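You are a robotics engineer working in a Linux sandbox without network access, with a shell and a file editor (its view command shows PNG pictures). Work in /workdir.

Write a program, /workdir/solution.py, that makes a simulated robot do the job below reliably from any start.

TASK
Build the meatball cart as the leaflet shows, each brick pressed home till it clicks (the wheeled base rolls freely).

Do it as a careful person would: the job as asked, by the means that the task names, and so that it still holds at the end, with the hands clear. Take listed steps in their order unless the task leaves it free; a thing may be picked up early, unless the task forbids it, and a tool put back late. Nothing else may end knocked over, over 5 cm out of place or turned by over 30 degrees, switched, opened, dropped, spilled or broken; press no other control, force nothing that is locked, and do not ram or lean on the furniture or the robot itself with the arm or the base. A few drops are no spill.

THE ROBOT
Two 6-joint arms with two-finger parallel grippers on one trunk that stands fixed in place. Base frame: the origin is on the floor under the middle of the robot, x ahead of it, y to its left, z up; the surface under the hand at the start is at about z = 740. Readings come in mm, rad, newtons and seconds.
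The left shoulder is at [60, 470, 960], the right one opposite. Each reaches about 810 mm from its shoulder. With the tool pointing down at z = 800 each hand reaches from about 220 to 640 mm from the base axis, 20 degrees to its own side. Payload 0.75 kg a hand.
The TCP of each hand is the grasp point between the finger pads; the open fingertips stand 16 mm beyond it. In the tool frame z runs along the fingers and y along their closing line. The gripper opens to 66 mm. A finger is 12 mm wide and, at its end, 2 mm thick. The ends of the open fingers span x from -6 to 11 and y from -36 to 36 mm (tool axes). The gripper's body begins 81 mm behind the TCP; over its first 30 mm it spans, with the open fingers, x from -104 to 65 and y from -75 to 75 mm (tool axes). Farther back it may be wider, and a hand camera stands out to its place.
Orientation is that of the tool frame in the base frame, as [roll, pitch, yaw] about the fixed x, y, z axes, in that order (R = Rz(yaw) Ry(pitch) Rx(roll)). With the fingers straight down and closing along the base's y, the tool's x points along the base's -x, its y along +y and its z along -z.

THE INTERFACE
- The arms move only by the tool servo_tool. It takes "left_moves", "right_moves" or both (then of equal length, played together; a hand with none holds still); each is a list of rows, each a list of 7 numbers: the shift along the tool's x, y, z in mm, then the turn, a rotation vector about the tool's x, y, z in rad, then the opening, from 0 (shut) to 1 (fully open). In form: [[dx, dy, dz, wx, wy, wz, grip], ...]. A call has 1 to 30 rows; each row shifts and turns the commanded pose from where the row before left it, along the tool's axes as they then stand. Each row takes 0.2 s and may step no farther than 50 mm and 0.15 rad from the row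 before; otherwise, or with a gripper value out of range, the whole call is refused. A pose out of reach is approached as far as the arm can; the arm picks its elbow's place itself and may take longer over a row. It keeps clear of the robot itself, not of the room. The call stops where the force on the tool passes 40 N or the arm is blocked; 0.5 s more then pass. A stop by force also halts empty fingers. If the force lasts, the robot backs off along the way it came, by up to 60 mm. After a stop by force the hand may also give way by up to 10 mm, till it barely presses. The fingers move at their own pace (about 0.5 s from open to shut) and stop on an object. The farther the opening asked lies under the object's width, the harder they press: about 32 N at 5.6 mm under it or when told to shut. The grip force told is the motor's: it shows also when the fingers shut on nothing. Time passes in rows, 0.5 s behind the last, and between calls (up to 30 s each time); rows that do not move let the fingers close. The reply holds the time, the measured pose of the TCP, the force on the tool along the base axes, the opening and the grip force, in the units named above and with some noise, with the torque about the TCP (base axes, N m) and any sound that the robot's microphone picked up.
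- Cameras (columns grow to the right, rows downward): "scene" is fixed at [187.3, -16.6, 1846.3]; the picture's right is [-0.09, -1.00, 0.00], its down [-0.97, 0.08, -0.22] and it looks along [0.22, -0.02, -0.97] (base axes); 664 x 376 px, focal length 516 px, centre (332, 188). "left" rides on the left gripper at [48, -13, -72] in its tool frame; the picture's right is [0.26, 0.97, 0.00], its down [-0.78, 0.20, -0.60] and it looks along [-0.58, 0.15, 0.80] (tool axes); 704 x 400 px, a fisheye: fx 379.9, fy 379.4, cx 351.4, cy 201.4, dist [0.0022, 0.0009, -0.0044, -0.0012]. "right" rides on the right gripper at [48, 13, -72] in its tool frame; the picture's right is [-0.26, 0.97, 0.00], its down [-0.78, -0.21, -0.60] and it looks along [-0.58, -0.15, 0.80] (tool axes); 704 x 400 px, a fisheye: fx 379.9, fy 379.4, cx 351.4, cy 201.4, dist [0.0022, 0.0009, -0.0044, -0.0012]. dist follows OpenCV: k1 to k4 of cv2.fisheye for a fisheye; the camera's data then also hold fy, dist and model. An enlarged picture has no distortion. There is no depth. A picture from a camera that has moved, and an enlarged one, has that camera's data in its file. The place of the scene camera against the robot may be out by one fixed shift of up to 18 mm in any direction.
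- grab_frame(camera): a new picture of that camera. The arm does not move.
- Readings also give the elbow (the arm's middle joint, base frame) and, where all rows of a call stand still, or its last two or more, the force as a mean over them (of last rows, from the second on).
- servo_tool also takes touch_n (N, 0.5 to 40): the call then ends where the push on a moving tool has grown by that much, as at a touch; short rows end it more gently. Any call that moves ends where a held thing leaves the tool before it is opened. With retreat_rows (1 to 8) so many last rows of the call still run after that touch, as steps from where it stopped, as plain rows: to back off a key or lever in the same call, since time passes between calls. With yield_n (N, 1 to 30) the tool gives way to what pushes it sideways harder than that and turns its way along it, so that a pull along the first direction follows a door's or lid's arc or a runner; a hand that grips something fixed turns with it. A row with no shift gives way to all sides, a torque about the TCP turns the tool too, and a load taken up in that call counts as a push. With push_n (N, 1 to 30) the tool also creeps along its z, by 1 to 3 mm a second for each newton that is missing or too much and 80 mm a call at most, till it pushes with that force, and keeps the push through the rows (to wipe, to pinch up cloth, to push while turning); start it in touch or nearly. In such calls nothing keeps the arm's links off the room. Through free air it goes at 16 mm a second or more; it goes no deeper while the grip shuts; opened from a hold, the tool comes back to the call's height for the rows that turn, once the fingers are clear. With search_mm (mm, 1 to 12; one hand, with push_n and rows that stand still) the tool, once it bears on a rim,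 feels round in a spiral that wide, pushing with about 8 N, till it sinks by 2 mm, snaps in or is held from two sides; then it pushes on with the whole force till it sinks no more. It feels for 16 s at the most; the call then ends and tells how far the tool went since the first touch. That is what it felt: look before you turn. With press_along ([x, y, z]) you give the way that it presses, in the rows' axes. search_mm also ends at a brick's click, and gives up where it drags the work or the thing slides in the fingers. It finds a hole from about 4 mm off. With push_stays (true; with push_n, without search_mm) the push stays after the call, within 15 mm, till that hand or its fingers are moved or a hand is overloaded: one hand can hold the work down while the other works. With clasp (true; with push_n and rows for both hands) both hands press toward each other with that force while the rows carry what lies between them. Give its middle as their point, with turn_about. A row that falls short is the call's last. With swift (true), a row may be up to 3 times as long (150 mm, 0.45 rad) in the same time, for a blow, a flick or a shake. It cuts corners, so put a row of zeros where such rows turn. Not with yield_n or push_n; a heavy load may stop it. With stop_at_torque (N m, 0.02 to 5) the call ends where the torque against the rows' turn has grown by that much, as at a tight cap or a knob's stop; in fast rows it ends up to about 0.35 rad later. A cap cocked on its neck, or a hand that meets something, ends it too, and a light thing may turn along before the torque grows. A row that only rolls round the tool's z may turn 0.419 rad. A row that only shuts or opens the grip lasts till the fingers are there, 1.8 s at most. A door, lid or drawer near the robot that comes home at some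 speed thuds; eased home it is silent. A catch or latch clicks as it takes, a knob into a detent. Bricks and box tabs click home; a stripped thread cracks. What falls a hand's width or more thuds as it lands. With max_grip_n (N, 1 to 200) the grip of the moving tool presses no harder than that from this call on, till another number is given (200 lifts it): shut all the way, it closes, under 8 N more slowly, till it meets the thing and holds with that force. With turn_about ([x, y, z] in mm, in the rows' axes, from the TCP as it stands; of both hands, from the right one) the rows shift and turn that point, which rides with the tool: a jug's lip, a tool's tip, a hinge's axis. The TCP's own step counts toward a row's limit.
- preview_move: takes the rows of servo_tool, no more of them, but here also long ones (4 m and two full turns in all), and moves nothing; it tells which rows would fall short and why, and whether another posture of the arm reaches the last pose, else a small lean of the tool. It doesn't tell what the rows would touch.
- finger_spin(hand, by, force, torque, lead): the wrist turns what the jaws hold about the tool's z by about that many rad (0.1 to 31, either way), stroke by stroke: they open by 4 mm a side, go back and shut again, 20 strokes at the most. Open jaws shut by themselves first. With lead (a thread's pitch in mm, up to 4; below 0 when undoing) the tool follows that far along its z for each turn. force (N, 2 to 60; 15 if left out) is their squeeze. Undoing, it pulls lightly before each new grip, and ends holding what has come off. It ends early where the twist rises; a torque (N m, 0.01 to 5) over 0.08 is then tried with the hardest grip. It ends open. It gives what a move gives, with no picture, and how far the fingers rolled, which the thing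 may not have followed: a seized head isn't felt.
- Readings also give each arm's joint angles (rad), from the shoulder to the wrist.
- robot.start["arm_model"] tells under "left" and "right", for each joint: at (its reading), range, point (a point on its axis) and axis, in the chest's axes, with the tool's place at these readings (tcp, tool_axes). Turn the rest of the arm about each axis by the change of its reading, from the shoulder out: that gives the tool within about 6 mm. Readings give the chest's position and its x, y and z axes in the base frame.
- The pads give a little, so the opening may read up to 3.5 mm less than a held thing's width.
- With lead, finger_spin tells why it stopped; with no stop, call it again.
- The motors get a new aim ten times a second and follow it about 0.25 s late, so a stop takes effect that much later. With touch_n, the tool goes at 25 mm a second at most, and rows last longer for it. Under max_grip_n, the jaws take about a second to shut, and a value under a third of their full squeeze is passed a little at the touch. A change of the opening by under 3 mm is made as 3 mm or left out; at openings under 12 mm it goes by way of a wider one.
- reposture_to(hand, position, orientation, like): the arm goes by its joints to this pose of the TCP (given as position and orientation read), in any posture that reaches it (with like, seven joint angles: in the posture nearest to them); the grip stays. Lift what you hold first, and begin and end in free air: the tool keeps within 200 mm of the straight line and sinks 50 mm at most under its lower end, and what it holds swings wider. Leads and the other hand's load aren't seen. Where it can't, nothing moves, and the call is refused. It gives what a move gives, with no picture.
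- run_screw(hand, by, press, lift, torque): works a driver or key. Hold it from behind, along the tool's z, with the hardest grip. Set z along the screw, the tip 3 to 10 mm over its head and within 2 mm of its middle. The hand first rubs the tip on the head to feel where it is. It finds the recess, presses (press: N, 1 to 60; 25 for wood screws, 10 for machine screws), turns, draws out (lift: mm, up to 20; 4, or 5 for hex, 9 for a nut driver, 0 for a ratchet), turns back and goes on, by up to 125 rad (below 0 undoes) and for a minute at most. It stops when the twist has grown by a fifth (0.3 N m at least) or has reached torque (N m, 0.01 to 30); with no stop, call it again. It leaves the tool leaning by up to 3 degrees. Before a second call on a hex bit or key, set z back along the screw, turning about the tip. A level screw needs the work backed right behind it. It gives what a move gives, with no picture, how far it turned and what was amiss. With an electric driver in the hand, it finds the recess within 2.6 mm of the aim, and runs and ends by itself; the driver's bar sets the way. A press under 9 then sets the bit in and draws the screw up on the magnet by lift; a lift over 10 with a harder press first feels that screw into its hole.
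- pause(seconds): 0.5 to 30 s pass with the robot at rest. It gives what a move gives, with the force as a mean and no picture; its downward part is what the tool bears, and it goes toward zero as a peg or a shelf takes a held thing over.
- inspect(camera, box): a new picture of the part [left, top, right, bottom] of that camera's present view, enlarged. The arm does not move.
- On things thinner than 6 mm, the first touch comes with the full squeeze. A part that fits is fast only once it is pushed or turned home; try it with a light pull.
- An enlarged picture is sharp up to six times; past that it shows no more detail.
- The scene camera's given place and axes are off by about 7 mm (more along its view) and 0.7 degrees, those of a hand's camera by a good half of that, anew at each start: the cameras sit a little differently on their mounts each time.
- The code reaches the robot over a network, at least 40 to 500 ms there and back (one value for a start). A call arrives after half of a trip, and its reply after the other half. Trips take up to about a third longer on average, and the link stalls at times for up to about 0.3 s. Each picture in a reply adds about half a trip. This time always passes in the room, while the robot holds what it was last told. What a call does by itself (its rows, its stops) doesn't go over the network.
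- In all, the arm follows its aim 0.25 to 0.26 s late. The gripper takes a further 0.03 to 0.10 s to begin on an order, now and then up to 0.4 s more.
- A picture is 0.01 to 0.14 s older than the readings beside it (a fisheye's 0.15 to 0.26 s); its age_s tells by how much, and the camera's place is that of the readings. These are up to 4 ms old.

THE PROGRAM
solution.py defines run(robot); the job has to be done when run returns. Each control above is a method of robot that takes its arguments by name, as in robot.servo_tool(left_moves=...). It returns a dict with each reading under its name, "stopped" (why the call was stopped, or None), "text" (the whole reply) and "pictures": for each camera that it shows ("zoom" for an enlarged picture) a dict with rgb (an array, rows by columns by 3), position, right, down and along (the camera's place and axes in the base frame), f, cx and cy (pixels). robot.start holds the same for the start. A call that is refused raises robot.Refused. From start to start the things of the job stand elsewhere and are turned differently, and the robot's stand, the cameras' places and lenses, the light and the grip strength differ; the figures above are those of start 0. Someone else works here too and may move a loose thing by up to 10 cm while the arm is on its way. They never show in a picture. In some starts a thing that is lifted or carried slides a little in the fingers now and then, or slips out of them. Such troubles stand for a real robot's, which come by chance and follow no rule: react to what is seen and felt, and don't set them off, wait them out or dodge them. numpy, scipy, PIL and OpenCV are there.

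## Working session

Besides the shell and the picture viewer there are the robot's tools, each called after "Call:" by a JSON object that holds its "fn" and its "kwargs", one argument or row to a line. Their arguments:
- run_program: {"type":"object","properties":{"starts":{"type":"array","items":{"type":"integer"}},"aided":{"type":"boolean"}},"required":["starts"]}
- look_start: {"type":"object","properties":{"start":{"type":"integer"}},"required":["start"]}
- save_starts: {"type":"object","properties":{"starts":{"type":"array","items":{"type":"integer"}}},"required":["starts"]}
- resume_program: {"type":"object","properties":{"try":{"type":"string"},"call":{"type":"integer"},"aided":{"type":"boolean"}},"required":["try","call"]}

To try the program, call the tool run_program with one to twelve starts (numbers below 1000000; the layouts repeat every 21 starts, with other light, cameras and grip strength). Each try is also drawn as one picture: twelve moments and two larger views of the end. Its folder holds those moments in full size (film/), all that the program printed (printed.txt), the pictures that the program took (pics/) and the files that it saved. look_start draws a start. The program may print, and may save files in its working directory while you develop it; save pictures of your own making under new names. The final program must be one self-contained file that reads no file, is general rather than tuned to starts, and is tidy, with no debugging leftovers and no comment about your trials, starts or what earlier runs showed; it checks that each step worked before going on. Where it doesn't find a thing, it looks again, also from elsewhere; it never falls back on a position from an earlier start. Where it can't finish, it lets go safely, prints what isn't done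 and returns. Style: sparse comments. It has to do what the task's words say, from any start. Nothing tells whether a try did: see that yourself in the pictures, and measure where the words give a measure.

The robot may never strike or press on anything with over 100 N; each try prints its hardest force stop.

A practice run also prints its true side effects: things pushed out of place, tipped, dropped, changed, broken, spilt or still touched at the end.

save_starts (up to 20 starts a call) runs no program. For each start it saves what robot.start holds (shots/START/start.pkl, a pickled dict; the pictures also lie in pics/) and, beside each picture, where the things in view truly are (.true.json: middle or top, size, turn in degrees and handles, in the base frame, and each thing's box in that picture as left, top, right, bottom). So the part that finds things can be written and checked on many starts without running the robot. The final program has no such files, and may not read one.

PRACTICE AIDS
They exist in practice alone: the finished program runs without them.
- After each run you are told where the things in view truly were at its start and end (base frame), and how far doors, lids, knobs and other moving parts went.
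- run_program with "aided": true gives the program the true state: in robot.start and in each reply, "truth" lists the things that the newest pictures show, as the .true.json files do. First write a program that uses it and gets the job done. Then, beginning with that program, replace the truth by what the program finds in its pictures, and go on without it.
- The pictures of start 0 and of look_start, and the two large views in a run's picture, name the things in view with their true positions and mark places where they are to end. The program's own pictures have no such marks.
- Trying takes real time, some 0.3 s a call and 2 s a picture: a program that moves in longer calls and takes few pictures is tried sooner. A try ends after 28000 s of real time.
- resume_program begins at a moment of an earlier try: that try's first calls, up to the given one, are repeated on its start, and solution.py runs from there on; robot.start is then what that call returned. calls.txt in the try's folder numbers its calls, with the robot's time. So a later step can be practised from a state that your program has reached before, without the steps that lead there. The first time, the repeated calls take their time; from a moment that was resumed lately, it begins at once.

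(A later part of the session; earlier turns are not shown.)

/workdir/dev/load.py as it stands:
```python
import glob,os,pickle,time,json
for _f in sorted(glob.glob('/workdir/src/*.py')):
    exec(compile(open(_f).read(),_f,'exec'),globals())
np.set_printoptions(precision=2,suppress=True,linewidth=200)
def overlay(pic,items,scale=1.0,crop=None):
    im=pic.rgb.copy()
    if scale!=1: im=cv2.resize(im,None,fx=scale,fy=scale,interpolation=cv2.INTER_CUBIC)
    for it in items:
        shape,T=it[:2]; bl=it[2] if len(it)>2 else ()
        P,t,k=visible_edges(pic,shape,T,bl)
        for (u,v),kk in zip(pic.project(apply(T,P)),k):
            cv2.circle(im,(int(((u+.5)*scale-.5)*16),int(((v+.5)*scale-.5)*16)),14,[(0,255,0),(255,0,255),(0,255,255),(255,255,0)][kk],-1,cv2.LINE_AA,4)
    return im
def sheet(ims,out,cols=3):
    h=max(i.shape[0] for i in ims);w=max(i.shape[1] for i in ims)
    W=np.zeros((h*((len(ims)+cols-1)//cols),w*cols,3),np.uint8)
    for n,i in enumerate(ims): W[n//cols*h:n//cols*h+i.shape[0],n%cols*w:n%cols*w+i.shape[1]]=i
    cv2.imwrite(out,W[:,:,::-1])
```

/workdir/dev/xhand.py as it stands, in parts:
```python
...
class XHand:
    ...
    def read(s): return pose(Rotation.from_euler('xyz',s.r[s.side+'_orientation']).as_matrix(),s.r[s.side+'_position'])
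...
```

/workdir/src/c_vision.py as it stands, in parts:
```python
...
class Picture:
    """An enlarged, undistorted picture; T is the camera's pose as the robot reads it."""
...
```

View /tmp/a.png

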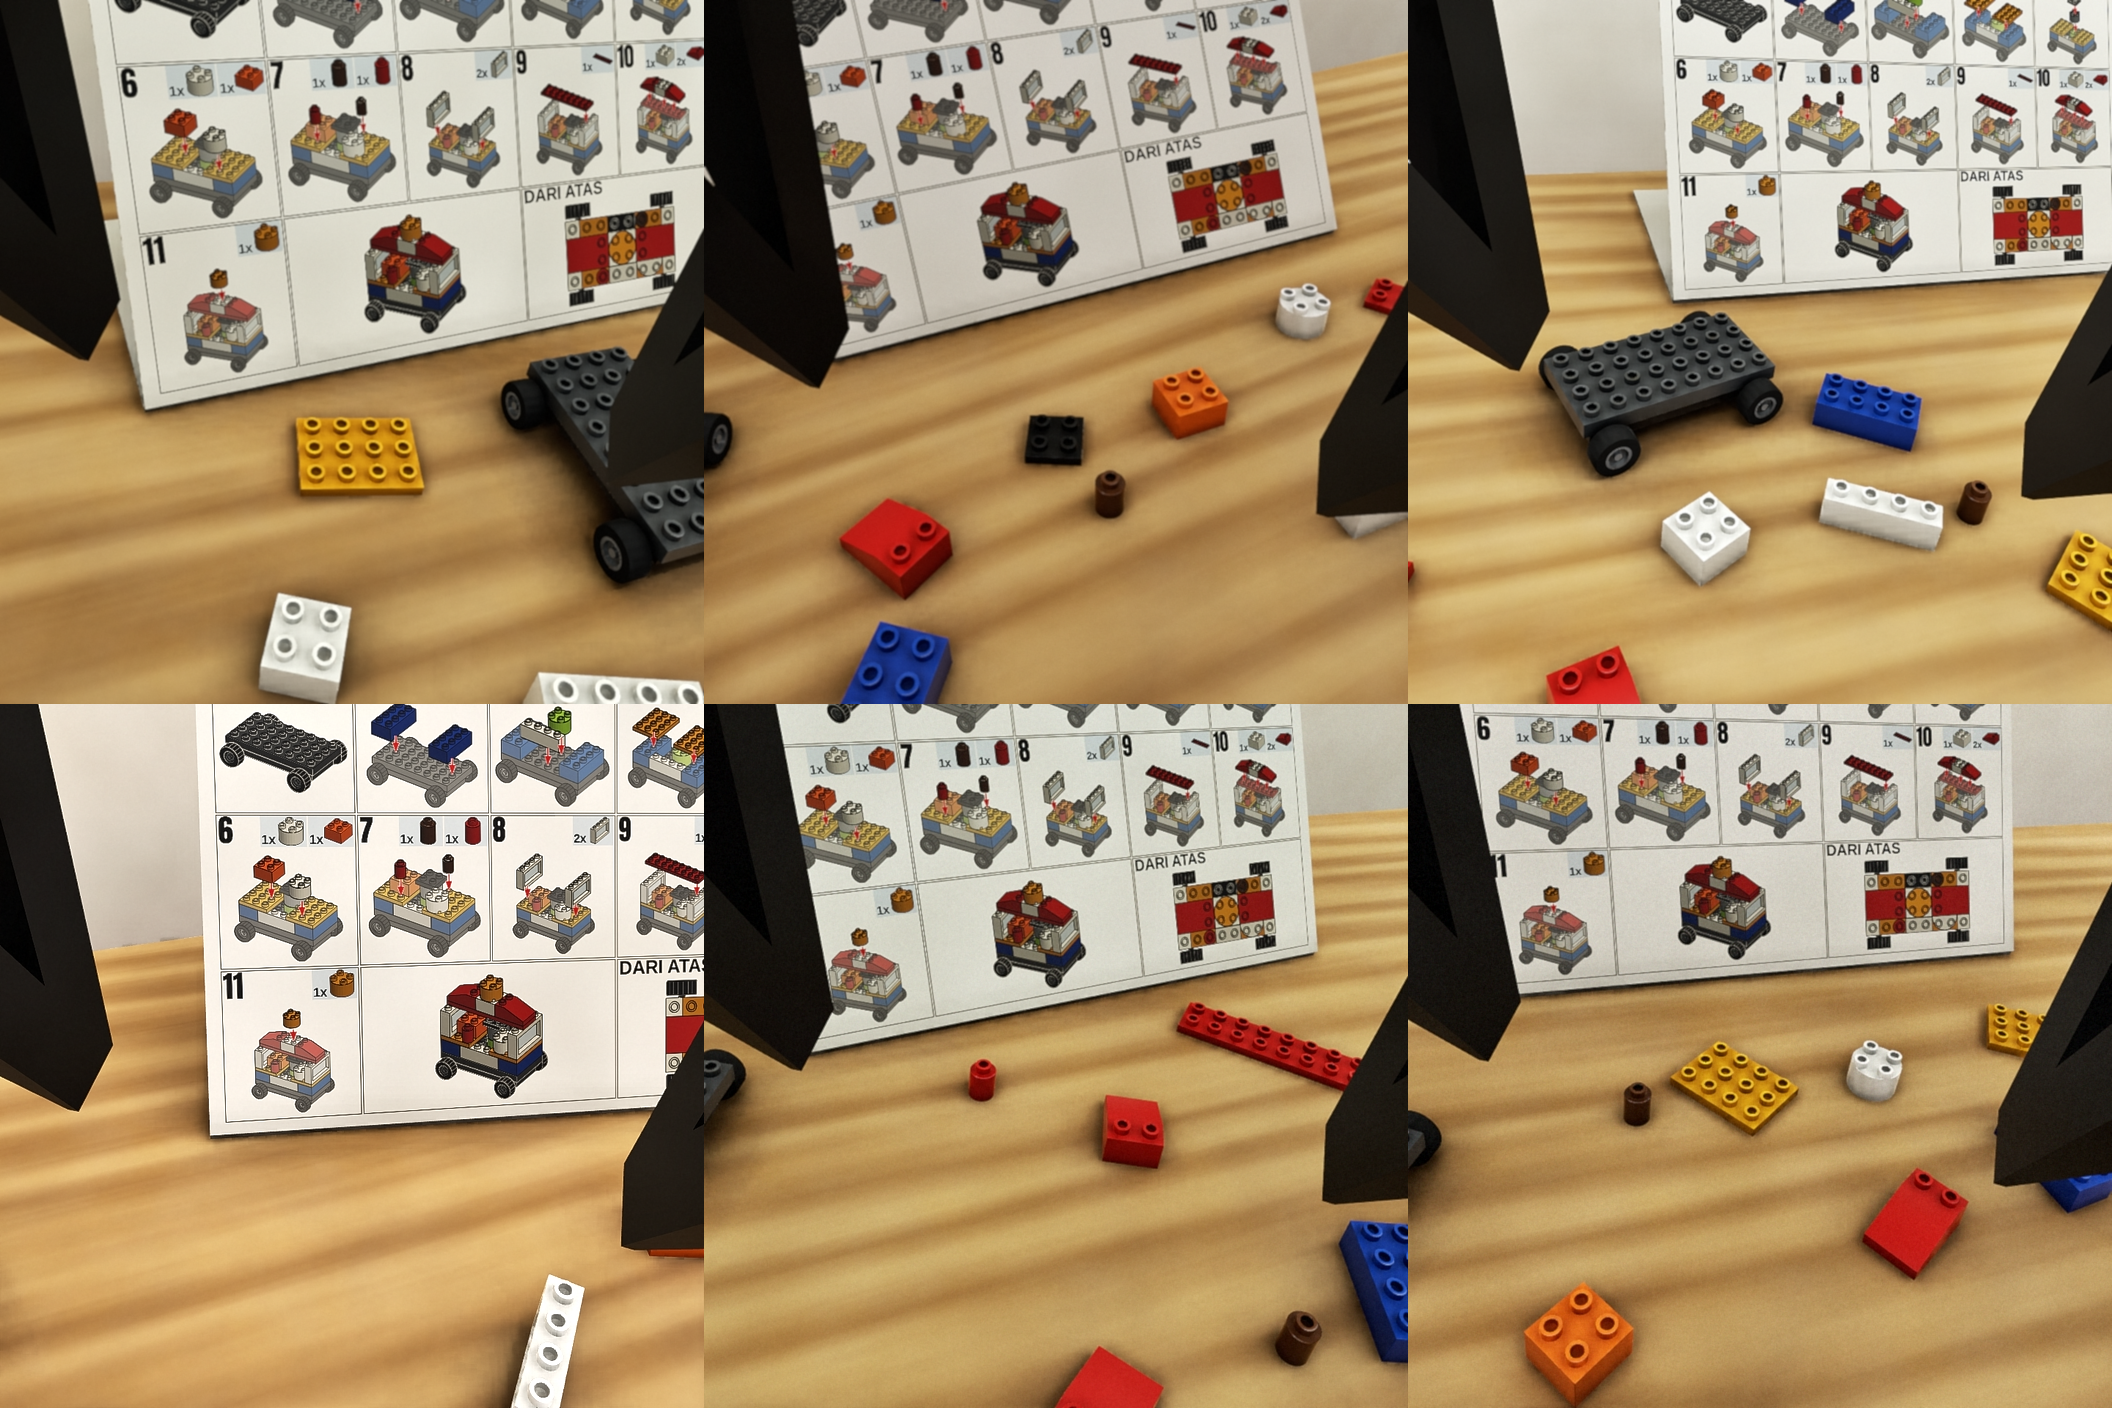

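View /tmp/b.png

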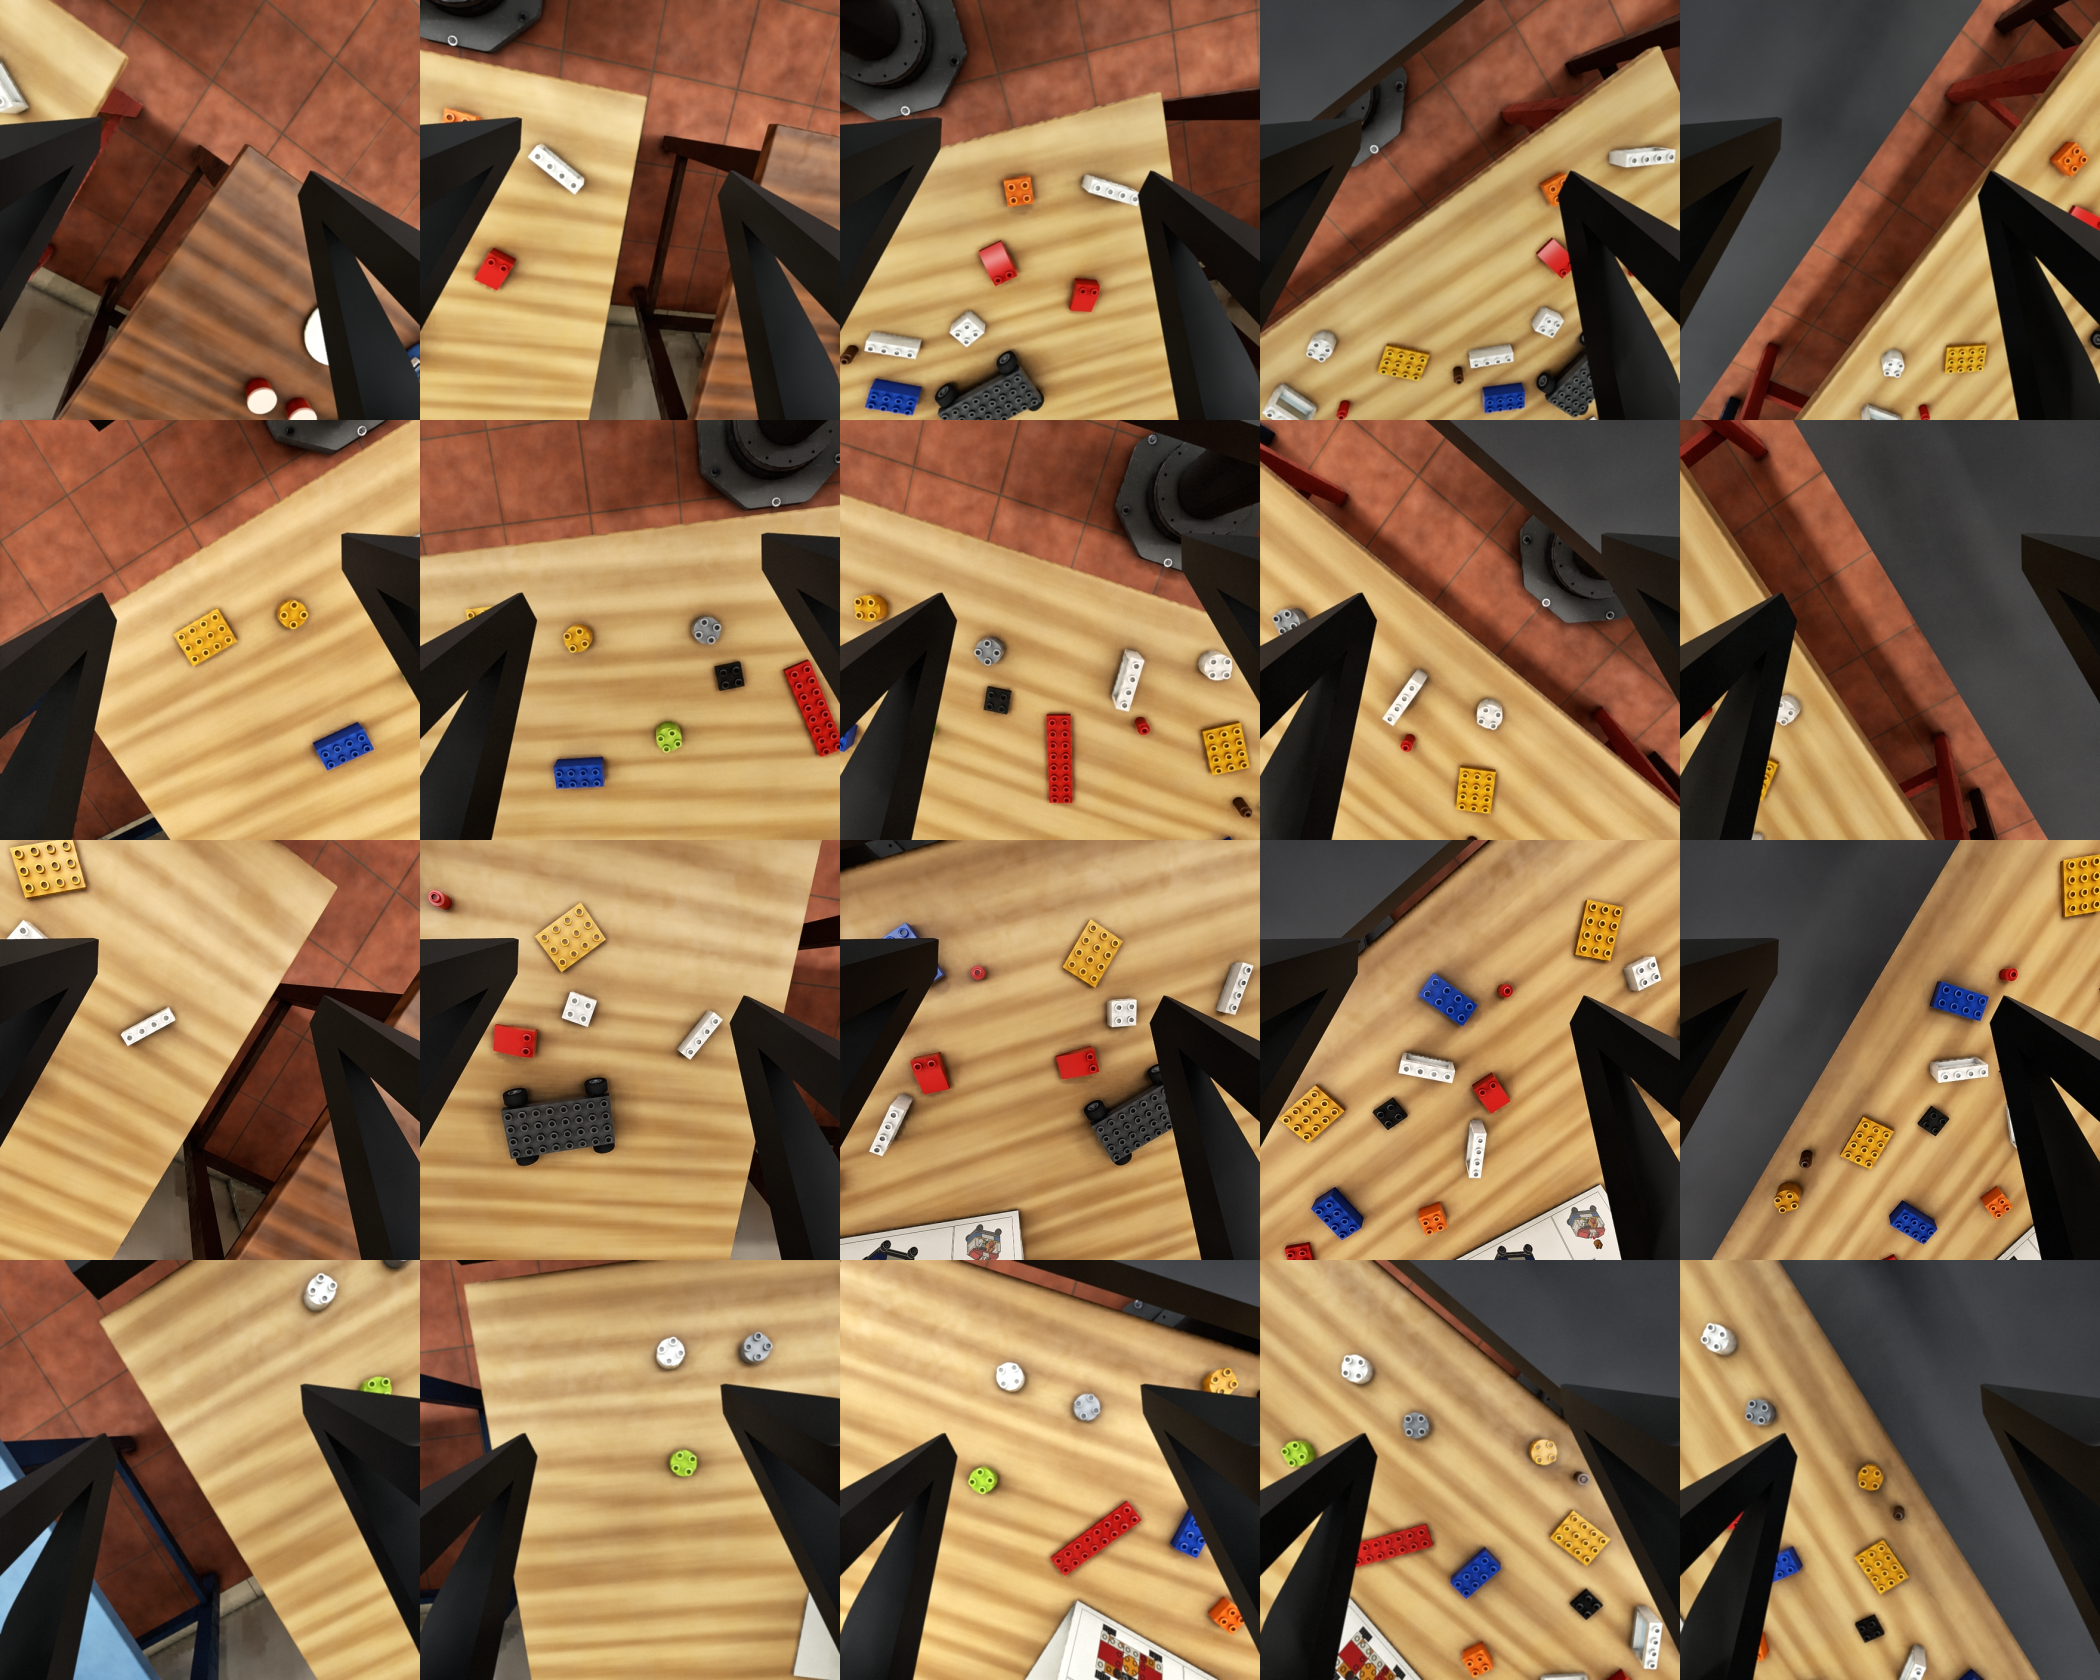

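```bash
cd /workdir && cat > dev/t14.py <<'E'
exec(open('/workdir/dev/load.py').read())
ims=[]
def tones(pic):
    rgb=cv2.GaussianBlur(pic.rgb.astype(np.float32),(0,0),1.0)+8
    r,g,b=rgb.transpose(2,0,1)
    rough=(g>.7*r)&(g<.95*r)&(b>.35*r)&(b<.68*r)&(r>90)
    ref=np.median(rgb[::4,::4][rough[::4,::4]],0)
    L=np.log(rgb/ref);return np.stack([L[...,0]-L[...,1],L[...,2]-L[...,1],L[...,1]],-1),ref,rough
H=np.zeros((500,500,3),np.float32);H2=H.copy()
for s in (0,5,6,9,11,16):
    D=pickle.load(open(f'/workdir/runs/011_start{s}/log.pkl','rb'))
    for n,l in enumerate([l for l in D['log'] if l.get('tag')=='survey']):
        pic=Picture(l['pic']);t,ref,rough=tones(pic);print(s,n,ref.round(),round(rough.mean(),2),end='; ')
        c=pic.rgb.reshape(-1,3)[::3];t=t.reshape(-1,3)[::3]
        P=lambda a,lo,hi:((a-lo)/(hi-lo)*500).astype(int).clip(0,499)
        H[P(t[:,1],-1.3,2),P(t[:,0],-1,2)]=c;H2[P(t[:,1],-1.3,2),P(t[:,2],-2.5,.8)]=c
    print()
ims=[cv2.resize(h.astype(np.uint8),None,fx=2,fy=2,interpolation=cv2.INTER_NEAREST) for h in(H,H2)]
for im,(lo,hi) in zip(ims,((-1,2),(-2.5,.8))):
    for a in np.arange(-2.5,2.1,.5):
        x=int((a-lo)/(hi-lo)*1000);y=int((a+1.3)/3.3*1000);cv2.line(im,(x,0),(x,1000),(0,255,255) if a==0 else(0,90,90),1);cv2.line(im,(0,y),(1000,y),(0,255,255) if a==0 else(0,90,90),1)
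sheet(ims,'/tmp/s.png',2)
E
python3 dev/t14.py
```

```text
0 0 [193. 160. 105.] 0.41; 0 1 [201. 164. 106.] 0.61; 0 2 [193. 154.  99.] 0.66; 0 3 [190. 150.  96.] 0.59; 0 4 [175. 137.  85.] 0.42; 0 5 [194. 160. 107.] 0.62; 0 6 [190. 157. 104.] 0.8; 0 7 [197. 161. 106.] 0.7; 0 8 [180. 145.  95.] 0.6; 0 9 [173. 138.  88.] 0.4; 
5 0 [203. 167. 110.] 0.4; 5 1 [191. 154. 100.] 0.51; 5 2 [183. 145.  93.] 0.56; 5 3 [203. 160. 103.] 0.5; 5 4 [197. 156.  99.] 0.3; 5 5 [203. 166. 110.] 0.35; 5 6 [199. 162. 107.] 0.57; 5 7 [209. 169. 110.] 0.56; 5 8 [191. 152.  98.] 0.46; 5 9 [194. 156.  99.] 0.26; 
6 0 [166. 122.  91.] 0.18; 6 1 [224. 187. 121.] 0.36; 6 2 [213. 178. 116.] 0.41; 6 3 [204. 171. 111.] 0.39; 6 4 [215. 181. 117.] 0.2; 6 5 [232. 192. 127.] 0.5; 6 6 [214. 177. 117.] 0.54; 6 7 [219. 179. 117.] 0.49; 6 8 [221. 179. 115.] 0.35; 6 9 [212. 173. 110.] 0.15; 
9 0 [223. 184. 123.] 0.49; 9 1 [209. 170. 112.] 0.69; 9 2 [201. 159. 105.] 0.7; 9 3 [209. 165. 109.] 0.61; 9 4 [200. 155.  99.] 0.45; 9 5 [216. 180. 123.] 0.42; 9 6 [212. 175. 118.] 0.67; 9 7 [231. 190. 129.] 0.63; 9 8 [211. 172. 116.] 0.54; 9 9 [201. 162. 106.] 0.4; 
11 0 [194. 161. 104.] 0.47; 11 1 [191. 157. 102.] 0.58; 11 2 [196. 161. 103.] 0.54; 11 3 [200. 162. 103.] 0.43; 11 4 [207. 168. 106.] 0.2; 11 5 [181. 146.  96.] 0.34; 11 6 [180. 145.  94.] 0.55; 11 7 [189. 151.  97.] 0.54; 11 8 [197. 154.  98.] 0.43; 11 9 [179. 140.  88.] 0.24; 
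16 0 [213. 175. 115.] 0.43; 16 1 [196. 160. 104.] 0.58; 16 2 [184. 148.  95.] 0.51; 16 3 [199. 159. 102.] 0.45; 16 4 [200. 161. 102.] 0.24; 16 5 [182. 149.  99.] 0.32; 16 6 [181. 147.  98.] 0.56; 16 7 [179. 145.  95.] 0.58; 16 8 [169. 135.  87.] 0.51; 16 9 [197. 157. 100.] 0.3; 
```

View /tmp/s.png

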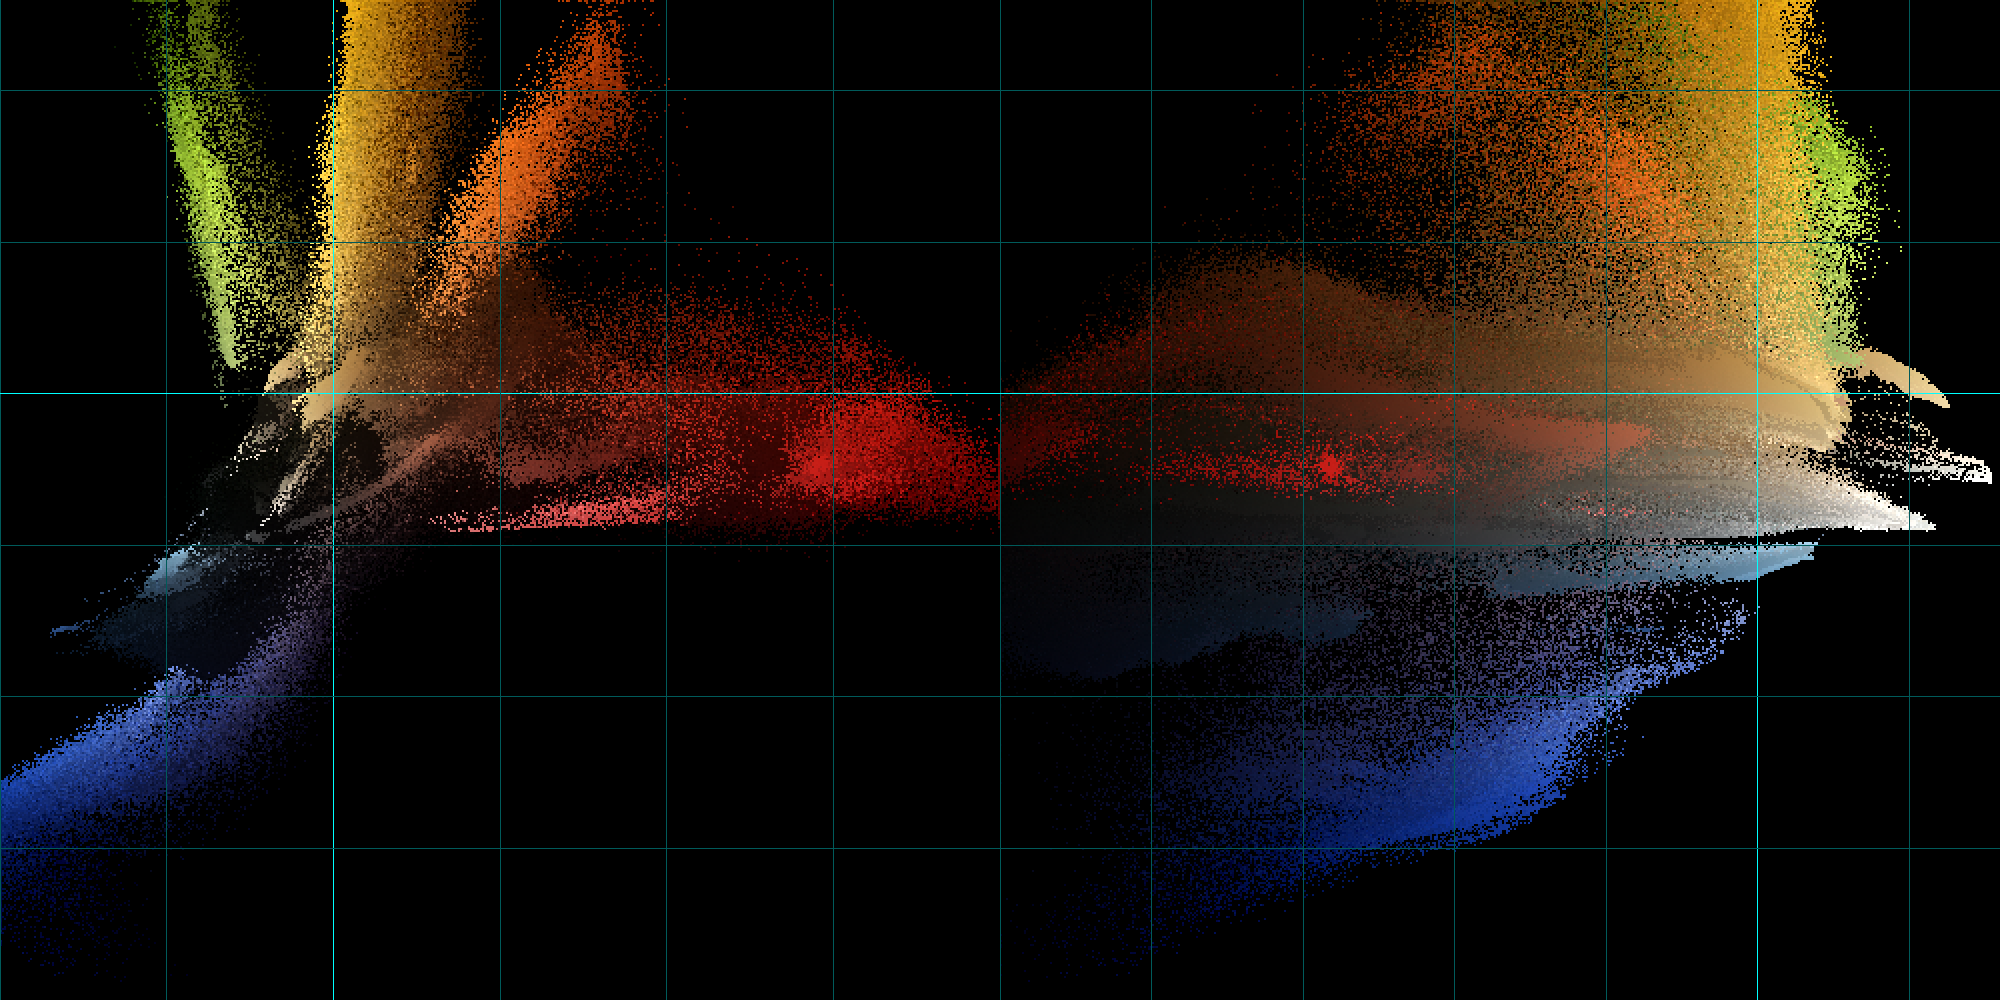

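```bash
cd /workdir; ls; ls src dev runs; wc -l src/*.py dev/*.py; cat src/a_geom.py src/b_shapes.py
```

```text
dev
mont.py
pics
runs
shots
solution.py
src
start0
dev:
__pycache__
load.py
show.py
t1.py
t10.py
t11.py
t12.py
t13.py
t14.py
t2.py
t3.py
t4.py
t5.py
t6.py
t7.py
t8.py
t9.py
xhand.py
xlib.py

runs:
002_start1
003_start0
004_start0
005_start0
006_start18
007_start18
008_start18
009_start18
010_start18
011_start0
011_start11
011_start16
011_start5
011_start6
011_start9

src:
a_geom.py
b_shapes.py
c_vision.py
d_arm.py
   75 src/a_geom.py
  156 src/b_shapes.py
  123 src/c_vision.py
   76 src/d_arm.py
   18 dev/load.py
   14 dev/show.py
   25 dev/t1.py
   21 dev/t10.py
   16 dev/t11.py
   22 dev/t12.py
   11 dev/t13.py
   22 dev/t14.py
   22 dev/t2.py
   61 dev/t3.py
   25 dev/t4.py
   19 dev/t5.py
   36 dev/t6.py
   21 dev/t7.py
    4 dev/t8.py
   12 dev/t9.py
  127 dev/xhand.py
   65 dev/xlib.py
  971 total
"""Builds the meatball cart of the leaflet from the loose bricks on the table."""
import itertools

import cv2
import numpy as np
from scipy.optimize import least_squares, linear_sum_assignment
from scipy.spatial import ConvexHull
from scipy.spatial.transform import Rotation

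EX, EY, EZ = np.eye(3)


# ---------------------------------------------------------------- poses

def rot(vector):
    return cv2.Rodrigues(np.asarray(vector, float))[0]


def rotvec(R):
    return Rotation.from_matrix(R).as_rotvec()


def pose(R=np.eye(3), p=(0, 0, 0)):
    T = np.eye(4)
    T[:3, :3], T[:3, 3] = R, p
    return T


def shift(x=0.0, y=0.0, z=0.0):
    return pose(p=(x, y, z))


def flat(x, y, z, yaw):
    return pose(rot(EZ * yaw), (x, y, z))


def inv(T):
    return pose(T[:3, :3].T, -T[:3, :3].T @ T[:3, 3])


def apply(T, points):
    return np.asarray(points, float) @ T[:3, :3].T + T[:3, 3]


def twist(T):
    return np.r_[T[:3, 3], rotvec(T[:3, :3])]


def from_twist(v):
    return pose(rot(v[3:]), v[:3])


def yaw_of(T):
    return np.arctan2(T[1, 0] - T[0, 1], T[0, 0] + T[1, 1])


def tilt_of(T):
    return np.arccos(np.clip(T[2, 2], -1, 1))


def unit(v):
    return v / (np.linalg.norm(v, axis=-1, keepdims=True) + 1e-12)


def wrap(angle, period=2 * np.pi):
    return (angle + period / 2) % period - period / 2


def box_corners(x0, x1, y0, y1, z0, z1):
    return np.array(list(itertools.product((x0, x1), (y0, y1), (z0, z1))), float)


def circle(n):
    a = (np.arange(n) + 0.5) * 2 * np.pi / n
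    return np.c_[np.cos(a), np.sin(a), np.zeros(n)]


# ---------------------------------------------------------------- the parts

PITCH, BRICK, PLATE, PLAY = 16.0, 19.2, 6.4, 0.2
STUD_R, HOLE_R, STUD_H = 4.7, 2.75, 4.3
DECK, WHEEL_R, AXLE = 31.6, 14.5, 49.0
EDGE, HOLE, RIM, FOOT = range(4)


class Shape:
    """Convex solids and upright cylinders, with samples along their edges."""

    def __init__(self):
        self.hulls, self.planes = [], []
        self.cylinders = np.zeros((0, 5))
        self.points, self.tangents = np.zeros((0, 3)), np.zeros((0, 3))
        self.kinds = np.zeros(0, int)

    def add_edge(self, points, tangents, kind=EDGE):
        self.points = np.vstack([self.points, points])
        self.tangents = np.vstack([self.tangents, np.broadcast_to(tangents, np.shape(points))])
        self.kinds = np.r_[self.kinds, np.full(len(points), kind)]

    def add_line(self, a, b, kind=EDGE):
        a, b = np.array(a, float), np.array(b, float)
        n = max(2, int(np.linalg.norm(b - a) / 1.6))
        self.add_edge(a + np.outer((np.arange(n) + 1) / (n + 1), b - a), unit(b - a), kind)

    def add_ring(self, centre, radius, kind, n=12):
        self.add_edge(centre + radius * circle(n), np.cross(EZ, circle(n)), kind)

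    def add_hull(self, corners):
        self.hulls.append(np.array(corners, float))
        self.planes.append(np.unique(ConvexHull(corners).equations.round(5), axis=0))

    def add_prism(self, outline, half_width):
        """A convex outline of (x, z) points, drawn out along y."""
        self.add_hull([(x, y, z) for x, z in outline for y in (-half_width, half_width)])
        floor = min(z for _, z in outline)
        for (x0, z0), (x1, z1) in zip(outline, outline[1:] + outline[:1]):
            self.add_line((x0, -half_width, z0), (x0, half_width, z0), FOOT if z0 == floor else EDGE)
            for y in (-half_width, half_width):
                self.add_line((x0, y, z0), (x1, y, z1), FOOT if z0 == z1 == floor else EDGE)

    def add_box(self, nx, ny, z0, z1):
        a = nx * PITCH / 2 - PLAY
        self.add_prism([(-a, z0), (a, z0), (a, z1), (-a, z1)], ny * PITCH / 2 - PLAY)

    def add_studs(self, nx, ny, z, x0=0.0):
        for i, j in itertools.product(range(nx), range(ny)):
            x, y = x0 + (i - (nx - 1) / 2) * PITCH, (j - (ny - 1) / 2) * PITCH
            self.cylinders = np.vstack([self.cylinders, (x, y, STUD_R, z, z + STUD_H)])
            self.add_ring((x, y, z + STUD_H), HOLE_R, HOLE)
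            self.add_ring((x, y, z + STUD_H), STUD_R, RIM)

    def add_shape(self, other, T):
        for corners in other.hulls:
            self.add_hull(apply(T, corners))
        c = other.cylinders.copy()
        c[:, :2] = c[:, :2] @ T[:2, :2].T + T[:2, 3]
        c[:, 3:] += T[2, 3]
        self.cylinders = np.vstack([self.cylinders, c])
        self.points = np.vstack([self.points, apply(T, other.points)])
        self.tangents = np.vstack([self.tangents, other.tangents @ T[:3, :3].T])
        self.kinds = np.r_[self.kinds, other.kinds]

    def hides(self, eye, points, grow=-0.12):
        """Which points lie behind the solids, as seen from the eye."""
        ray = points - eye
        hidden = np.zeros(len(points), bool)
        with np.errstate(divide="ignore", invalid="ignore"):
            for planes in self.planes:
                slope = ray @ planes[:, :3].T
                t = (grow - planes[:, :3] @ eye - planes[:, 3]) / np.where(slope == 0, 1e-12, slope)
                enter = np.where(slope < 0, t, 0).max(1)
                hidden |= enter < np.where(slope >= 0, t, 1).min(1).clip(max=1)
            if len(self.cylinders):
                c = self.cylinders
                off = eye[:2] - c[:, :2]
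                a = (ray[:, :2] ** 2).sum(1)[:, None]
                b = ray[:, :2] @ off.T
                root = np.sqrt(b * b - a * ((off ** 2).sum(1) - (c[:, 2] + grow) ** 2))
                t0, t1 = (c[:, 3] - grow - eye[2]) / ray[:, 2:], (c[:, 4] + grow - eye[2]) / ray[:, 2:]
                enter = np.maximum((-b - root) / a, np.minimum(t0, t1)).clip(min=0)
                leave = np.minimum((-b + root) / a, np.maximum(t0, t1)).clip(max=1)
                hidden |= (enter < leave).any(1)
        return hidden

    def edges(self, eye):
        """The edge samples that face the eye, with the flanks of round bodies."""
        points, tangents, kinds = [self.points], [self.tangents], [self.kinds]
        for x, y, r, z0, z1 in self.cylinders[self.cylinders[:, 2] > STUD_R + 1]:
            d = eye[:2] - (x, y)
            if np.linalg.norm(d) > r + 1:
                z = np.linspace(z0 + 1, z1 - 1, 11)
                for side in (-1, 1):
                    a = np.arctan2(d[1], d[0]) + side * np.arccos(r / np.linalg.norm(d))
                    points.append(np.outer(z, EZ) + (x + r * np.cos(a), y + r * np.sin(a), 0))
                    tangents.append(np.tile(EZ, (len(z), 1)))
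                    kinds.append(np.full(len(z), EDGE))
        points, tangents, kinds = np.vstack(points), np.vstack(tangents), np.concatenate(kinds)
        seen = ~self.hides(eye, points)
        return points[seen], tangents[seen], kinds[seen]

    def solids(self):
        ring = circle(20)
        tubes = [np.vstack([ring * r + (x, y, z0), ring * r + (x, y, z1)]) for x, y, r, z0, z1 in self.cylinders]
        return self.hulls + tubes


class Kind:
    """A sort of part; its frame lies in the middle of its underside, x along nx."""

    def __init__(self, name, colour, form, nx, ny, height):
        self.name, self.colour, self.form = name, colour, form
        self.nx, self.ny, self.height = nx, ny, height
        self.half = np.array([nx, ny]) * PITCH / 2 - PLAY
        self.period = 2 * np.pi if form == "slope" else np.pi / 2 if nx == ny else np.pi
        self.shape = shape = Shape()
        a, b = self.half
        if form == "round":
            shape.cylinders = np.array([(0, 0, a, 0, height)])
            shape.add_ring((0, 0, height), a, EDGE, 24 * nx)
            shape.add_ring((0, 0, 0), a, FOOT, 24 * nx)
        elif form == "slope":
            shape.add_prism([(-a, 0), (a, 0), (a, 3.4), (-8, height), (-a, height)], b)
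        elif form == "base":
            shape.add_box(nx, ny, height - PLATE, height)
            tyre = WHEEL_R * circle(16)[:, [0, 2, 1]]
            for x, side in itertools.product((-AXLE, AXLE), (-1, 1)):
                shape.add_hull(np.vstack([tyre + (x, side * y, WHEEL_R) for y in (33, 45)]))
        else:
            shape.add_box(nx, ny, 0, height)
        if form == "slope":
            shape.add_studs(1, ny, height, -PITCH)
        else:
            shape.add_studs(nx, ny, height)


BASE = Kind("wheeled base", "dark", "base", 8, 4, DECK)
BLUE = Kind("blue 2x4 brick", "blue", "box", 4, 2, BRICK)
BAR = Kind("white 1x4 brick", "white", "box", 4, 1, BRICK)
GREEN = Kind("green round brick", "green", "round", 2, 2, BRICK)
COUNTER = Kind("yellow 3x4 plate", "yellow", "box", 4, 3, PLATE)
GREY = Kind("grey round brick", "grey", "round", 2, 2, BRICK)
LID = Kind("black 2x2 plate", "black", "box", 2, 2, PLATE)
BOWLS = Kind("white round brick", "white", "round", 2, 2, BRICK)
ORANGE = Kind("orange 2x2 brick", "orange", "box", 2, 2, BRICK)
CHILLI = Kind("red 1x1 round brick", "red", "round", 1, 1, BRICK)
SOY = Kind("brown 1x1 round brick", "brown", "round", 1, 1, BRICK)
WINDOW = Kind("window frame", "white", "window", 4, 1, 2 * BRICK)
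ROOF = Kind("red 2x8 plate", "red", "box", 8, 2, PLATE)
RIDGE = Kind("white 2x2 brick", "white", "box", 2, 2, BRICK)
SLOPE = Kind("red sloped brick", "red", "slope", 3, 2, BRICK)
LAMP = Kind("yellow round brick", "yellow", "round", 2, 2, BRICK)
```

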